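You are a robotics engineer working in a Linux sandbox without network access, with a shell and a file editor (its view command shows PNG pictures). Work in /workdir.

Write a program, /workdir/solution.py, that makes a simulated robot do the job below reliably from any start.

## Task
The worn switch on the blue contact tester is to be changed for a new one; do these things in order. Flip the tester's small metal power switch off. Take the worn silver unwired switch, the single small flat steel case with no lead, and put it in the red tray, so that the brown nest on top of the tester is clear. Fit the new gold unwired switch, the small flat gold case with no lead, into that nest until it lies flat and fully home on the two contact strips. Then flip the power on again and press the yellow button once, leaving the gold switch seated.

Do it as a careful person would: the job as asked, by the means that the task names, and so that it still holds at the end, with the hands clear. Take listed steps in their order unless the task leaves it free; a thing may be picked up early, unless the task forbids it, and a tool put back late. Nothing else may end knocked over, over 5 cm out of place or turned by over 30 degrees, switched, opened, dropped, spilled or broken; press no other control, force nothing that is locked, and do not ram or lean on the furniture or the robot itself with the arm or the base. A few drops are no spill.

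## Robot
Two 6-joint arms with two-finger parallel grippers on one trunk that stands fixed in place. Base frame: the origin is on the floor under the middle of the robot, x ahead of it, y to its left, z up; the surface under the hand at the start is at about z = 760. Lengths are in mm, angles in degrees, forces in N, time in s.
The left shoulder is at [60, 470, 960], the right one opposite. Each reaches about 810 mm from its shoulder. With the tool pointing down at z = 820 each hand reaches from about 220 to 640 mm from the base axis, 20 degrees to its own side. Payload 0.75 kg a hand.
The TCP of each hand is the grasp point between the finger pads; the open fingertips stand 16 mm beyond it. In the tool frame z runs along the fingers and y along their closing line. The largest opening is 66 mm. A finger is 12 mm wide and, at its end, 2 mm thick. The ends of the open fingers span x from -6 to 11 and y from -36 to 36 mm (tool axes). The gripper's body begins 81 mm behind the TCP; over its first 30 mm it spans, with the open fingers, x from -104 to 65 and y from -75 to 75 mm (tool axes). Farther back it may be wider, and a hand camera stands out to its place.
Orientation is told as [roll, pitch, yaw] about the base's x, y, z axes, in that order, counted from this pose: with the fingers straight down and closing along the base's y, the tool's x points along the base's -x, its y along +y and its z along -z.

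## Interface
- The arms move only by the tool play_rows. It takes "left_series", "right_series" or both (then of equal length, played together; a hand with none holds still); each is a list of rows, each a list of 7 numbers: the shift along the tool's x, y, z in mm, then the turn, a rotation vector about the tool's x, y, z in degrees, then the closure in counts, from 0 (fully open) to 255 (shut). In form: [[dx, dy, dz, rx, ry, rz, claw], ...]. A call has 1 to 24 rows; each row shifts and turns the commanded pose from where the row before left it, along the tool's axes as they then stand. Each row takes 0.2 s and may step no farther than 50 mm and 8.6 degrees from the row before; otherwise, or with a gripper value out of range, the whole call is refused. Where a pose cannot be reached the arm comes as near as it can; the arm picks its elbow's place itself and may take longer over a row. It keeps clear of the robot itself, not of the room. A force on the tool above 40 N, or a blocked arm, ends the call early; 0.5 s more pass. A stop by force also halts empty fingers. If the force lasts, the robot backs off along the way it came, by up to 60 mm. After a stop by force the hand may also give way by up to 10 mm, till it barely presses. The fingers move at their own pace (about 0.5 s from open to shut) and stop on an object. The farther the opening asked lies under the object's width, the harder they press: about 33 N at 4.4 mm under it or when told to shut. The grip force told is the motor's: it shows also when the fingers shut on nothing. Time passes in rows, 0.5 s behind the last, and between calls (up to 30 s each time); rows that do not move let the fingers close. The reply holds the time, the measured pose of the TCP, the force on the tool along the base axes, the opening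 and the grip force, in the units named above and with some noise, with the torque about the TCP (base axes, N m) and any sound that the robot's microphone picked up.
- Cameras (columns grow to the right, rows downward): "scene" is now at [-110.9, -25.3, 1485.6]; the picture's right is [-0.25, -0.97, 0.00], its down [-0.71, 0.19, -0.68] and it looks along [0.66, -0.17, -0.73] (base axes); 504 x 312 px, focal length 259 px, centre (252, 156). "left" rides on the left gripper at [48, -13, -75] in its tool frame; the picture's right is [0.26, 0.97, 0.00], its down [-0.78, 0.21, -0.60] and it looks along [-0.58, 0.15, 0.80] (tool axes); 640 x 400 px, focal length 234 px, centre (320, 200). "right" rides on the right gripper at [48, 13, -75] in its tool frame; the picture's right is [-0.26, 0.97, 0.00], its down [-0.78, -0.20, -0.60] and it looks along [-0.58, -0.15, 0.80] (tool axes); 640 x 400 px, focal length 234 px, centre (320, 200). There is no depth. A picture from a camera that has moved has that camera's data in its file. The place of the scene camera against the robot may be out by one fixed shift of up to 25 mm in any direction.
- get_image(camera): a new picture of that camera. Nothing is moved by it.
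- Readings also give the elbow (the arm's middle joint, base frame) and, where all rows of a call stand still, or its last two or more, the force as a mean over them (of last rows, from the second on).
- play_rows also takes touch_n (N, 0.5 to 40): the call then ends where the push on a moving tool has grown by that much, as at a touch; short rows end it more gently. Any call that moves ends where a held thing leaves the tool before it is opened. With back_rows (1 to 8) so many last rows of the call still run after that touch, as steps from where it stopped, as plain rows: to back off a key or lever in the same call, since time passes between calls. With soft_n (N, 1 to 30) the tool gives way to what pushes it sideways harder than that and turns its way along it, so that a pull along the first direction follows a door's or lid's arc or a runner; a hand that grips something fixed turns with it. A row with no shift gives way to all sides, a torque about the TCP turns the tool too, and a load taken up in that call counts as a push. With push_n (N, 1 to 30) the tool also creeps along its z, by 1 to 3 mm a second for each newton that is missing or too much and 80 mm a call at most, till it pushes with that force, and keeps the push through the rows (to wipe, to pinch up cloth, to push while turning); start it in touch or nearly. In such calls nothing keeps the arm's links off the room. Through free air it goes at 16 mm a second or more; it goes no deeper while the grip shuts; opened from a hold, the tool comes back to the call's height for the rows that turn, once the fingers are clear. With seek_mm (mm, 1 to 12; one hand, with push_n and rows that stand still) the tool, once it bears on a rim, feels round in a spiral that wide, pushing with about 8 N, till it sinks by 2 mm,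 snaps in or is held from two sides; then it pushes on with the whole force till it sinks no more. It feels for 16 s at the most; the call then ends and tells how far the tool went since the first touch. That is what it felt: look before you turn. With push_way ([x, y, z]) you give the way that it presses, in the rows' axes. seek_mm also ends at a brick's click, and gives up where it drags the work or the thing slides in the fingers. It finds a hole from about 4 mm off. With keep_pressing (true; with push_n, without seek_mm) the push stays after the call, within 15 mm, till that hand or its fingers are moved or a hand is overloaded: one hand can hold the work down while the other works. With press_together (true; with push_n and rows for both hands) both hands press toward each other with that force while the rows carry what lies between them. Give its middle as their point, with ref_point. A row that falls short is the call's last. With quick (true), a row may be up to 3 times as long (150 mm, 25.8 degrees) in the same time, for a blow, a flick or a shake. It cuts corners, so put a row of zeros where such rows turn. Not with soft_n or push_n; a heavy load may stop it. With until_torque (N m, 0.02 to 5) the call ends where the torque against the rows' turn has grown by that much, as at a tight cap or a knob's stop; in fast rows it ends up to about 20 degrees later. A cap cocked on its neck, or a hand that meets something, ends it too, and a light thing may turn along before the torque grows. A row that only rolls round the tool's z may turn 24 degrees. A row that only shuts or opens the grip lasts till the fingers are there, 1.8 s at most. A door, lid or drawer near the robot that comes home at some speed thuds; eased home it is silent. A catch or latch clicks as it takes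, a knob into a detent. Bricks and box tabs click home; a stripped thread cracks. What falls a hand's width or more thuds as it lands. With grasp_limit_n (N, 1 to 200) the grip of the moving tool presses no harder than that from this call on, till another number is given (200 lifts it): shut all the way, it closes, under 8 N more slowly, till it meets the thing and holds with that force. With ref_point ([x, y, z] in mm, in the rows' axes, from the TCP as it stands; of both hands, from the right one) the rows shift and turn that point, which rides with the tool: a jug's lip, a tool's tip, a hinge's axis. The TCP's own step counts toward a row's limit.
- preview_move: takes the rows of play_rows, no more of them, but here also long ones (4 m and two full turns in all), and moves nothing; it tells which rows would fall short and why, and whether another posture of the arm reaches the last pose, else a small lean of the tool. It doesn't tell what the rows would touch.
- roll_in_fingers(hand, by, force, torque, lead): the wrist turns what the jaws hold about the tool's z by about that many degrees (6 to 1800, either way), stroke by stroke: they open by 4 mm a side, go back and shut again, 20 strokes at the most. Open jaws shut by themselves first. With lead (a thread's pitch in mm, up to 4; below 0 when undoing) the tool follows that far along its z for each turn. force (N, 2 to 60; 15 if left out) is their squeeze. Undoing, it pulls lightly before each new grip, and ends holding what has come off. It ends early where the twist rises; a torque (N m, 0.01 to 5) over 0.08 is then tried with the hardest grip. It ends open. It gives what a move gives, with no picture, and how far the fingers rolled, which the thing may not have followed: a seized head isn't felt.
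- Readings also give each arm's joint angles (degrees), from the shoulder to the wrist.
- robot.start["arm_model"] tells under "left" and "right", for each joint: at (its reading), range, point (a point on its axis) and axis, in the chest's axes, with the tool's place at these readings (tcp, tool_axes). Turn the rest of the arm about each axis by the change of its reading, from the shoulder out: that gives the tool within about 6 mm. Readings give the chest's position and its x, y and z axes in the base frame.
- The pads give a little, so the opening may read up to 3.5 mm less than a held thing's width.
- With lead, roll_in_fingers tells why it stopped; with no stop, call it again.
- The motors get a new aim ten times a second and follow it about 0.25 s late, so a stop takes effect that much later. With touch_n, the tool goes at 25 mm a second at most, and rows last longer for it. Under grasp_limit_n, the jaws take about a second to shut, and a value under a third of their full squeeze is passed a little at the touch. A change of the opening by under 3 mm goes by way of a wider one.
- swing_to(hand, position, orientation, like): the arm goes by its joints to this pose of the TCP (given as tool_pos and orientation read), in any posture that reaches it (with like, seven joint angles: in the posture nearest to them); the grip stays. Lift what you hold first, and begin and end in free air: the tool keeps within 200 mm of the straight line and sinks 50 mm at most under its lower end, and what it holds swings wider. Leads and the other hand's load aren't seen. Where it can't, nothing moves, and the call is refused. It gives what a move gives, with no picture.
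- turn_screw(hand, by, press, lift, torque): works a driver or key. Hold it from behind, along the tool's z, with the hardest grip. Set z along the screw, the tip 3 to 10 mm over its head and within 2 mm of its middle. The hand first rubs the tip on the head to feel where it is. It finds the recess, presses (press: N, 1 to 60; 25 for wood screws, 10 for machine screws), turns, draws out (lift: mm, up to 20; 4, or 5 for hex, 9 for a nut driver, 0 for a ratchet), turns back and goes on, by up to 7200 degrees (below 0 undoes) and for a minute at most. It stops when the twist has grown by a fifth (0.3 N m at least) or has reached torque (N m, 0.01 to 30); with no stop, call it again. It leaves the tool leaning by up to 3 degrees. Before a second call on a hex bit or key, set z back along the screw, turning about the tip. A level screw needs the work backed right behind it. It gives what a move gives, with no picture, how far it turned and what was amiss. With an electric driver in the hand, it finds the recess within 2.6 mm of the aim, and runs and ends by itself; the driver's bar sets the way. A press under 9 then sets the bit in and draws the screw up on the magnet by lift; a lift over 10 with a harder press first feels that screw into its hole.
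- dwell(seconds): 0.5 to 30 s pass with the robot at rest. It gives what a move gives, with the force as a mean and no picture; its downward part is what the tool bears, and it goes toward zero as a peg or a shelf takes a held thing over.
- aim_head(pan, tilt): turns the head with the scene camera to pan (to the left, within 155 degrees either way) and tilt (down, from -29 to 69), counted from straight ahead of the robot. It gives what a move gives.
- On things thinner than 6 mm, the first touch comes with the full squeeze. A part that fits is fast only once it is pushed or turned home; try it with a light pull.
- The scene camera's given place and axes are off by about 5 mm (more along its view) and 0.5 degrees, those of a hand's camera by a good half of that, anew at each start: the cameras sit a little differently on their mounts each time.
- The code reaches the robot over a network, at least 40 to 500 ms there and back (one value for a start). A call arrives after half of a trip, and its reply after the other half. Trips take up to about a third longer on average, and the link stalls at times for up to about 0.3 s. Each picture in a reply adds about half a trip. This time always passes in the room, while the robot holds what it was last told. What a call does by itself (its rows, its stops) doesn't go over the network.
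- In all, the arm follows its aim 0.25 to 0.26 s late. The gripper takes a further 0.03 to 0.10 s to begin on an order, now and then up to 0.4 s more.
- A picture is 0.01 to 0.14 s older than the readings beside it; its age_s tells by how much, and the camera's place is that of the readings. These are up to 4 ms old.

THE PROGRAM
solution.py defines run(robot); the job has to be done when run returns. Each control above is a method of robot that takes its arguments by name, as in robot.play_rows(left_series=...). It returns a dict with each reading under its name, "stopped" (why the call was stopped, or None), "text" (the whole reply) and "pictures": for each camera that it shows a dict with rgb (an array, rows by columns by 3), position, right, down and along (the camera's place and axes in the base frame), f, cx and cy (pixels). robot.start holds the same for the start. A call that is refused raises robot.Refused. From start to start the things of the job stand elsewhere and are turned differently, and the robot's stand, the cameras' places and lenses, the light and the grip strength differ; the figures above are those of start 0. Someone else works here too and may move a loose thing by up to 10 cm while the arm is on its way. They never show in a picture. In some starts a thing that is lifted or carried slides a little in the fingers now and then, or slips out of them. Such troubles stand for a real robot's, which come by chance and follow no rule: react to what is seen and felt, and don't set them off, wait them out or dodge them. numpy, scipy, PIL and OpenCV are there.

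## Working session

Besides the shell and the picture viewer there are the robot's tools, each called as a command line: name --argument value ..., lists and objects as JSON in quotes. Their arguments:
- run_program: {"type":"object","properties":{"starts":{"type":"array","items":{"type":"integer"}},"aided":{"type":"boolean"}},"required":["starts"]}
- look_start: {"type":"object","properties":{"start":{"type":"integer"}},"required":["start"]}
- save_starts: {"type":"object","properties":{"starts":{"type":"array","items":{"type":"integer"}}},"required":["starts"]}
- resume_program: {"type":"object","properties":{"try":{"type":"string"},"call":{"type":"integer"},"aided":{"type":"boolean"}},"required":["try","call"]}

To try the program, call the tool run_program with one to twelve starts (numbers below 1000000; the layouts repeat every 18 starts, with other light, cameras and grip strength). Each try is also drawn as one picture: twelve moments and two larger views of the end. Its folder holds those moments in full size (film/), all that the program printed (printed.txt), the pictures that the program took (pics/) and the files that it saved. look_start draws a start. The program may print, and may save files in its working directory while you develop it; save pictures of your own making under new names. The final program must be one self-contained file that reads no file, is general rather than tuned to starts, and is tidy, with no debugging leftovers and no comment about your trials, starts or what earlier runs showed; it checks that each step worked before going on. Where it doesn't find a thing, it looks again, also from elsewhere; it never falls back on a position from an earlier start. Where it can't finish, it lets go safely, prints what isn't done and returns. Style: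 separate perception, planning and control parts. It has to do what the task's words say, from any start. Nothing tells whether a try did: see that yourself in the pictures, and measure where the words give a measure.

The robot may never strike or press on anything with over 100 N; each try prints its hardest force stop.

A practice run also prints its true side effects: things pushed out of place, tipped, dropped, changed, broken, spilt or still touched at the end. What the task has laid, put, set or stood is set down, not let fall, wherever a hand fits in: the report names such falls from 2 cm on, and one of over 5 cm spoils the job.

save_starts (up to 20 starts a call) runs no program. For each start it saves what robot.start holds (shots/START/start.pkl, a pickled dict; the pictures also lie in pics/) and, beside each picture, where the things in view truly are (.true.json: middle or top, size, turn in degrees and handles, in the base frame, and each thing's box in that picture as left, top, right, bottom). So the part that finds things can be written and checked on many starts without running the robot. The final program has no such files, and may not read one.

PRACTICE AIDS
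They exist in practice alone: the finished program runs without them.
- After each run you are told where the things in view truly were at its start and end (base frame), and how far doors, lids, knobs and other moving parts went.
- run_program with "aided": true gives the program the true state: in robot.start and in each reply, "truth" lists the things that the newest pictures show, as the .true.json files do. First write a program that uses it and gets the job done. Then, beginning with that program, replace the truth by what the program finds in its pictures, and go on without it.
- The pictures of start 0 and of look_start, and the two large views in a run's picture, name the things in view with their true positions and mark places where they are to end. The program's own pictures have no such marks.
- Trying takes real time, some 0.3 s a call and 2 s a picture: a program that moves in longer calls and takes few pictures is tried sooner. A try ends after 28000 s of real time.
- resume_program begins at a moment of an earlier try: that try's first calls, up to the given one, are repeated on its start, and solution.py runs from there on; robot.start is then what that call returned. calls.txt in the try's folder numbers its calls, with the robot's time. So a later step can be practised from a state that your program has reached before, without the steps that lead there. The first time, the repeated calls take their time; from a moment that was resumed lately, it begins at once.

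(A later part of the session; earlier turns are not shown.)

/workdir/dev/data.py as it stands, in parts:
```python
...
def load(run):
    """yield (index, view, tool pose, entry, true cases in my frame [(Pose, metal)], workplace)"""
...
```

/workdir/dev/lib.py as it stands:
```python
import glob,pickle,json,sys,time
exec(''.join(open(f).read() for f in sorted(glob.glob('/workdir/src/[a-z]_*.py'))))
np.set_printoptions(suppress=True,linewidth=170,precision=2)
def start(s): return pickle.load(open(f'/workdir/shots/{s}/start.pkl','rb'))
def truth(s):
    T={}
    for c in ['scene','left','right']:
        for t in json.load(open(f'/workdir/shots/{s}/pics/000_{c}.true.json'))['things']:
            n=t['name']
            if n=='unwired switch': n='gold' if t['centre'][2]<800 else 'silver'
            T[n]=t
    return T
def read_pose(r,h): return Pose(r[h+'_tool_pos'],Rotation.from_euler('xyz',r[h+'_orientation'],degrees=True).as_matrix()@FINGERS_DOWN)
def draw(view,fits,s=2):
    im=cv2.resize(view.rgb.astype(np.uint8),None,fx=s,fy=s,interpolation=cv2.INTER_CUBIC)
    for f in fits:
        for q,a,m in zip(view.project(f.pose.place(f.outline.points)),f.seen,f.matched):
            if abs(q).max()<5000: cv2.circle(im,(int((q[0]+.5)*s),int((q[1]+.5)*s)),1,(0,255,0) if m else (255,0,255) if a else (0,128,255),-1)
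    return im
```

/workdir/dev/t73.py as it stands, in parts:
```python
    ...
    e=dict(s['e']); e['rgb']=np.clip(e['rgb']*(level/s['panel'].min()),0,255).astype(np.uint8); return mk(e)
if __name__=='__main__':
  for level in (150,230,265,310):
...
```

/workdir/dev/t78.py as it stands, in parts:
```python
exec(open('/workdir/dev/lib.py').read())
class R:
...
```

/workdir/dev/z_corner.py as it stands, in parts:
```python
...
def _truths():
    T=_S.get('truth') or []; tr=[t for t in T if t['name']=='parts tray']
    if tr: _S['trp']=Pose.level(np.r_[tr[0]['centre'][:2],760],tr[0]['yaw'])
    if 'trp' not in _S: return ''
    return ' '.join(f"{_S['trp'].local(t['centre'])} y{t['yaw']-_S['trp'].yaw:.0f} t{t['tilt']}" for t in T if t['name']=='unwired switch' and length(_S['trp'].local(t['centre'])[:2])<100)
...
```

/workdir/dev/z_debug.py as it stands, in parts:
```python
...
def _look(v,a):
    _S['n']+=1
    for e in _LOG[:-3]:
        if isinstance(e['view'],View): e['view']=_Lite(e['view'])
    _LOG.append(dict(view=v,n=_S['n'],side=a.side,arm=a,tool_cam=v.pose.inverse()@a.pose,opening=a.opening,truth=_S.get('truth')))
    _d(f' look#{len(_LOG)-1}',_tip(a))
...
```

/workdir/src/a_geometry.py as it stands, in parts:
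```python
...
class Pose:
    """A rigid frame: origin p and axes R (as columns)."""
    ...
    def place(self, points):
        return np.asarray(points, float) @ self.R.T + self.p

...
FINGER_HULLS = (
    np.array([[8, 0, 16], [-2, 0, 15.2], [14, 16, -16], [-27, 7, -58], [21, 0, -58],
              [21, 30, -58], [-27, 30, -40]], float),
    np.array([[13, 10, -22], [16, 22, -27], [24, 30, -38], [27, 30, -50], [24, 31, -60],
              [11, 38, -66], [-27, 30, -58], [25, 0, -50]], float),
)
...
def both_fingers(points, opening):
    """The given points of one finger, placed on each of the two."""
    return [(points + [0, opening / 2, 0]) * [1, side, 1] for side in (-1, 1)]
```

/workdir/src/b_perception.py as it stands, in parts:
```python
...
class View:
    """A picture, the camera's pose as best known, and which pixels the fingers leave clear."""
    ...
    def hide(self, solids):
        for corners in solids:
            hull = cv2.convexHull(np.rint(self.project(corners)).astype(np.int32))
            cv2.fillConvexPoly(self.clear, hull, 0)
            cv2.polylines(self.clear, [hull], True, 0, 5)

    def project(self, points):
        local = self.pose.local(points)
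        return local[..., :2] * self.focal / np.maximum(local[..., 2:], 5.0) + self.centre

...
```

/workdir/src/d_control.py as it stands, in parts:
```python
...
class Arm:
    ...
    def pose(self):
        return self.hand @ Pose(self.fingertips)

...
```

View /tmp/end.png

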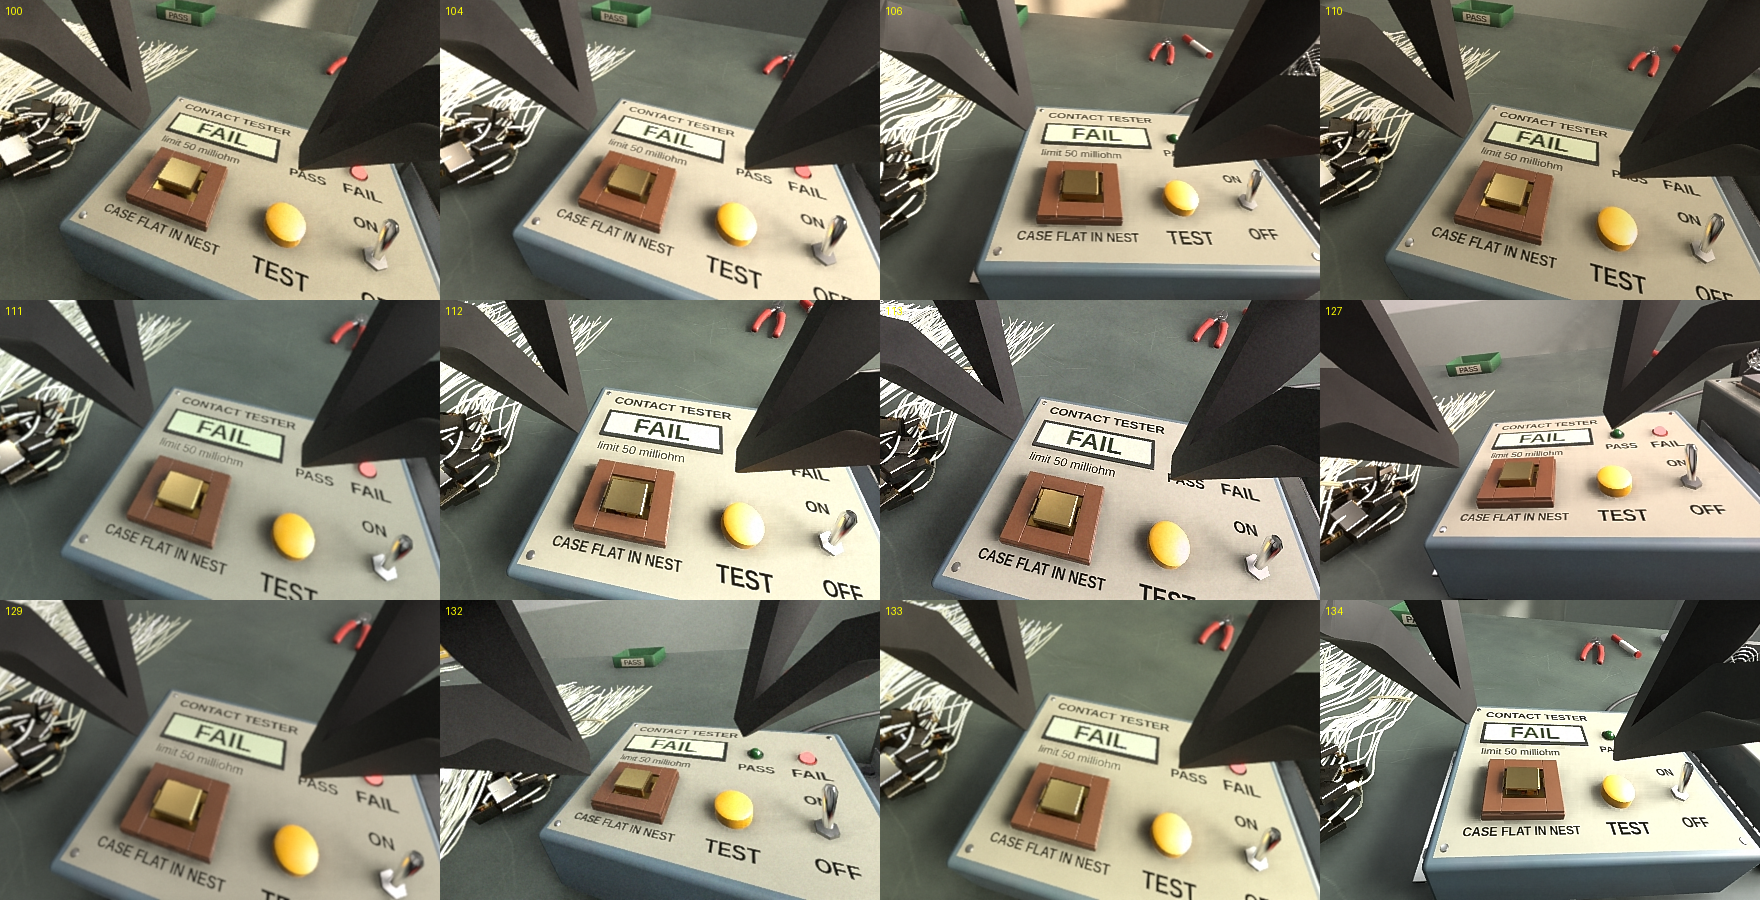

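```bash
cd /workdir; cat > dev/t79.py <<'EOF'
exec(open('/workdir/dev/lib.py').read())
def views(run):
    L=pickle.load(open(f'/workdir/runs/{run}/log.pkl','rb'))
    for i,e in enumerate(L):
        v=View(dict(rgb=e['rgb'],f=e['f'],cx=e['c'][0]+.5,cy=e['c'][1]+.5),Pose(*e['pose']))
        tool=v.pose@Pose(*e['tool_cam'])
        v.hide([tool.place(f) for h in FINGER_HULLS for f in both_fingers(h,e['opening'])])
        yield i,v,e
if __name__=='__main__':
    tiles=[]
    for run,idx in(('051_start2',[38,39,40,41,42,43,44,45]),('051_start8',[31,32,33,34,35,36,37,38])):
        for i,v,e in views(run):
            if i in idx:
                t=[t for t in e['truth'] if t['name']=='parts tray']
                c=v.project(np.array(t[0]['centre'])) if t else np.array([320,200])
                im=cv2.getRectSubPix(v.rgb.astype(np.uint8),(240,220),tuple(map(float,np.clip(c,[120,110],[520,290]))))
                im=cv2.resize(im,None,fx=1.8,fy=1.8,interpolation=cv2.INTER_CUBIC); cv2.putText(im,f'{run} {i}',(5,15),0,.5,(255,255,0)); tiles.append(im)
    cv2.imwrite('/tmp/c.png',np.vstack([np.hstack(tiles[k:k+4]) for k in range(0,16,4)])[...,::-1])
EOF
python3 dev/t79.py
```

```text
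(no output)
```

View /tmp/c.png

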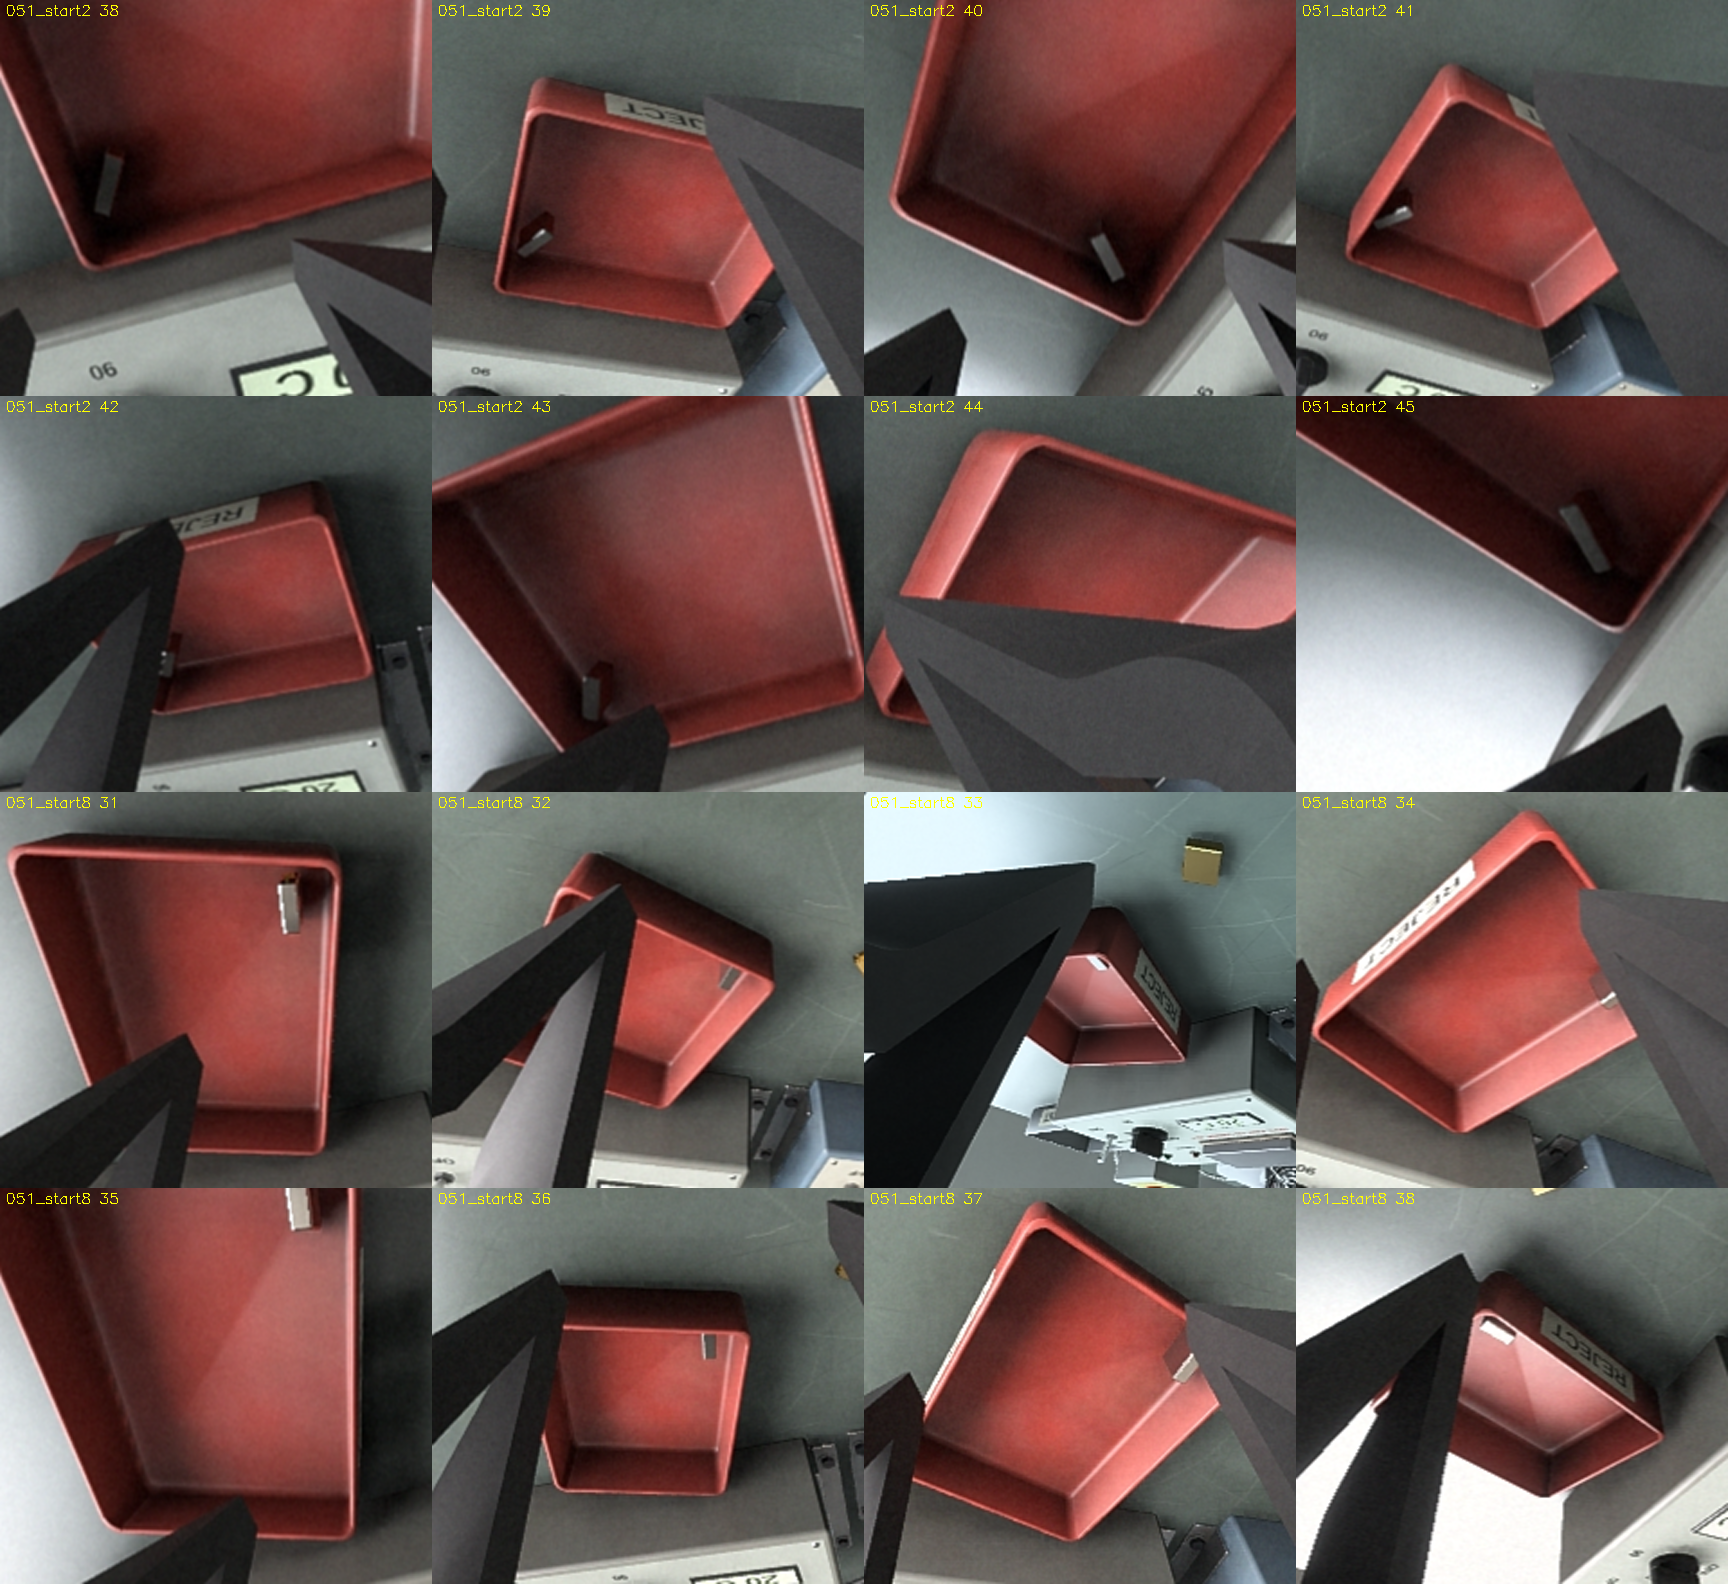

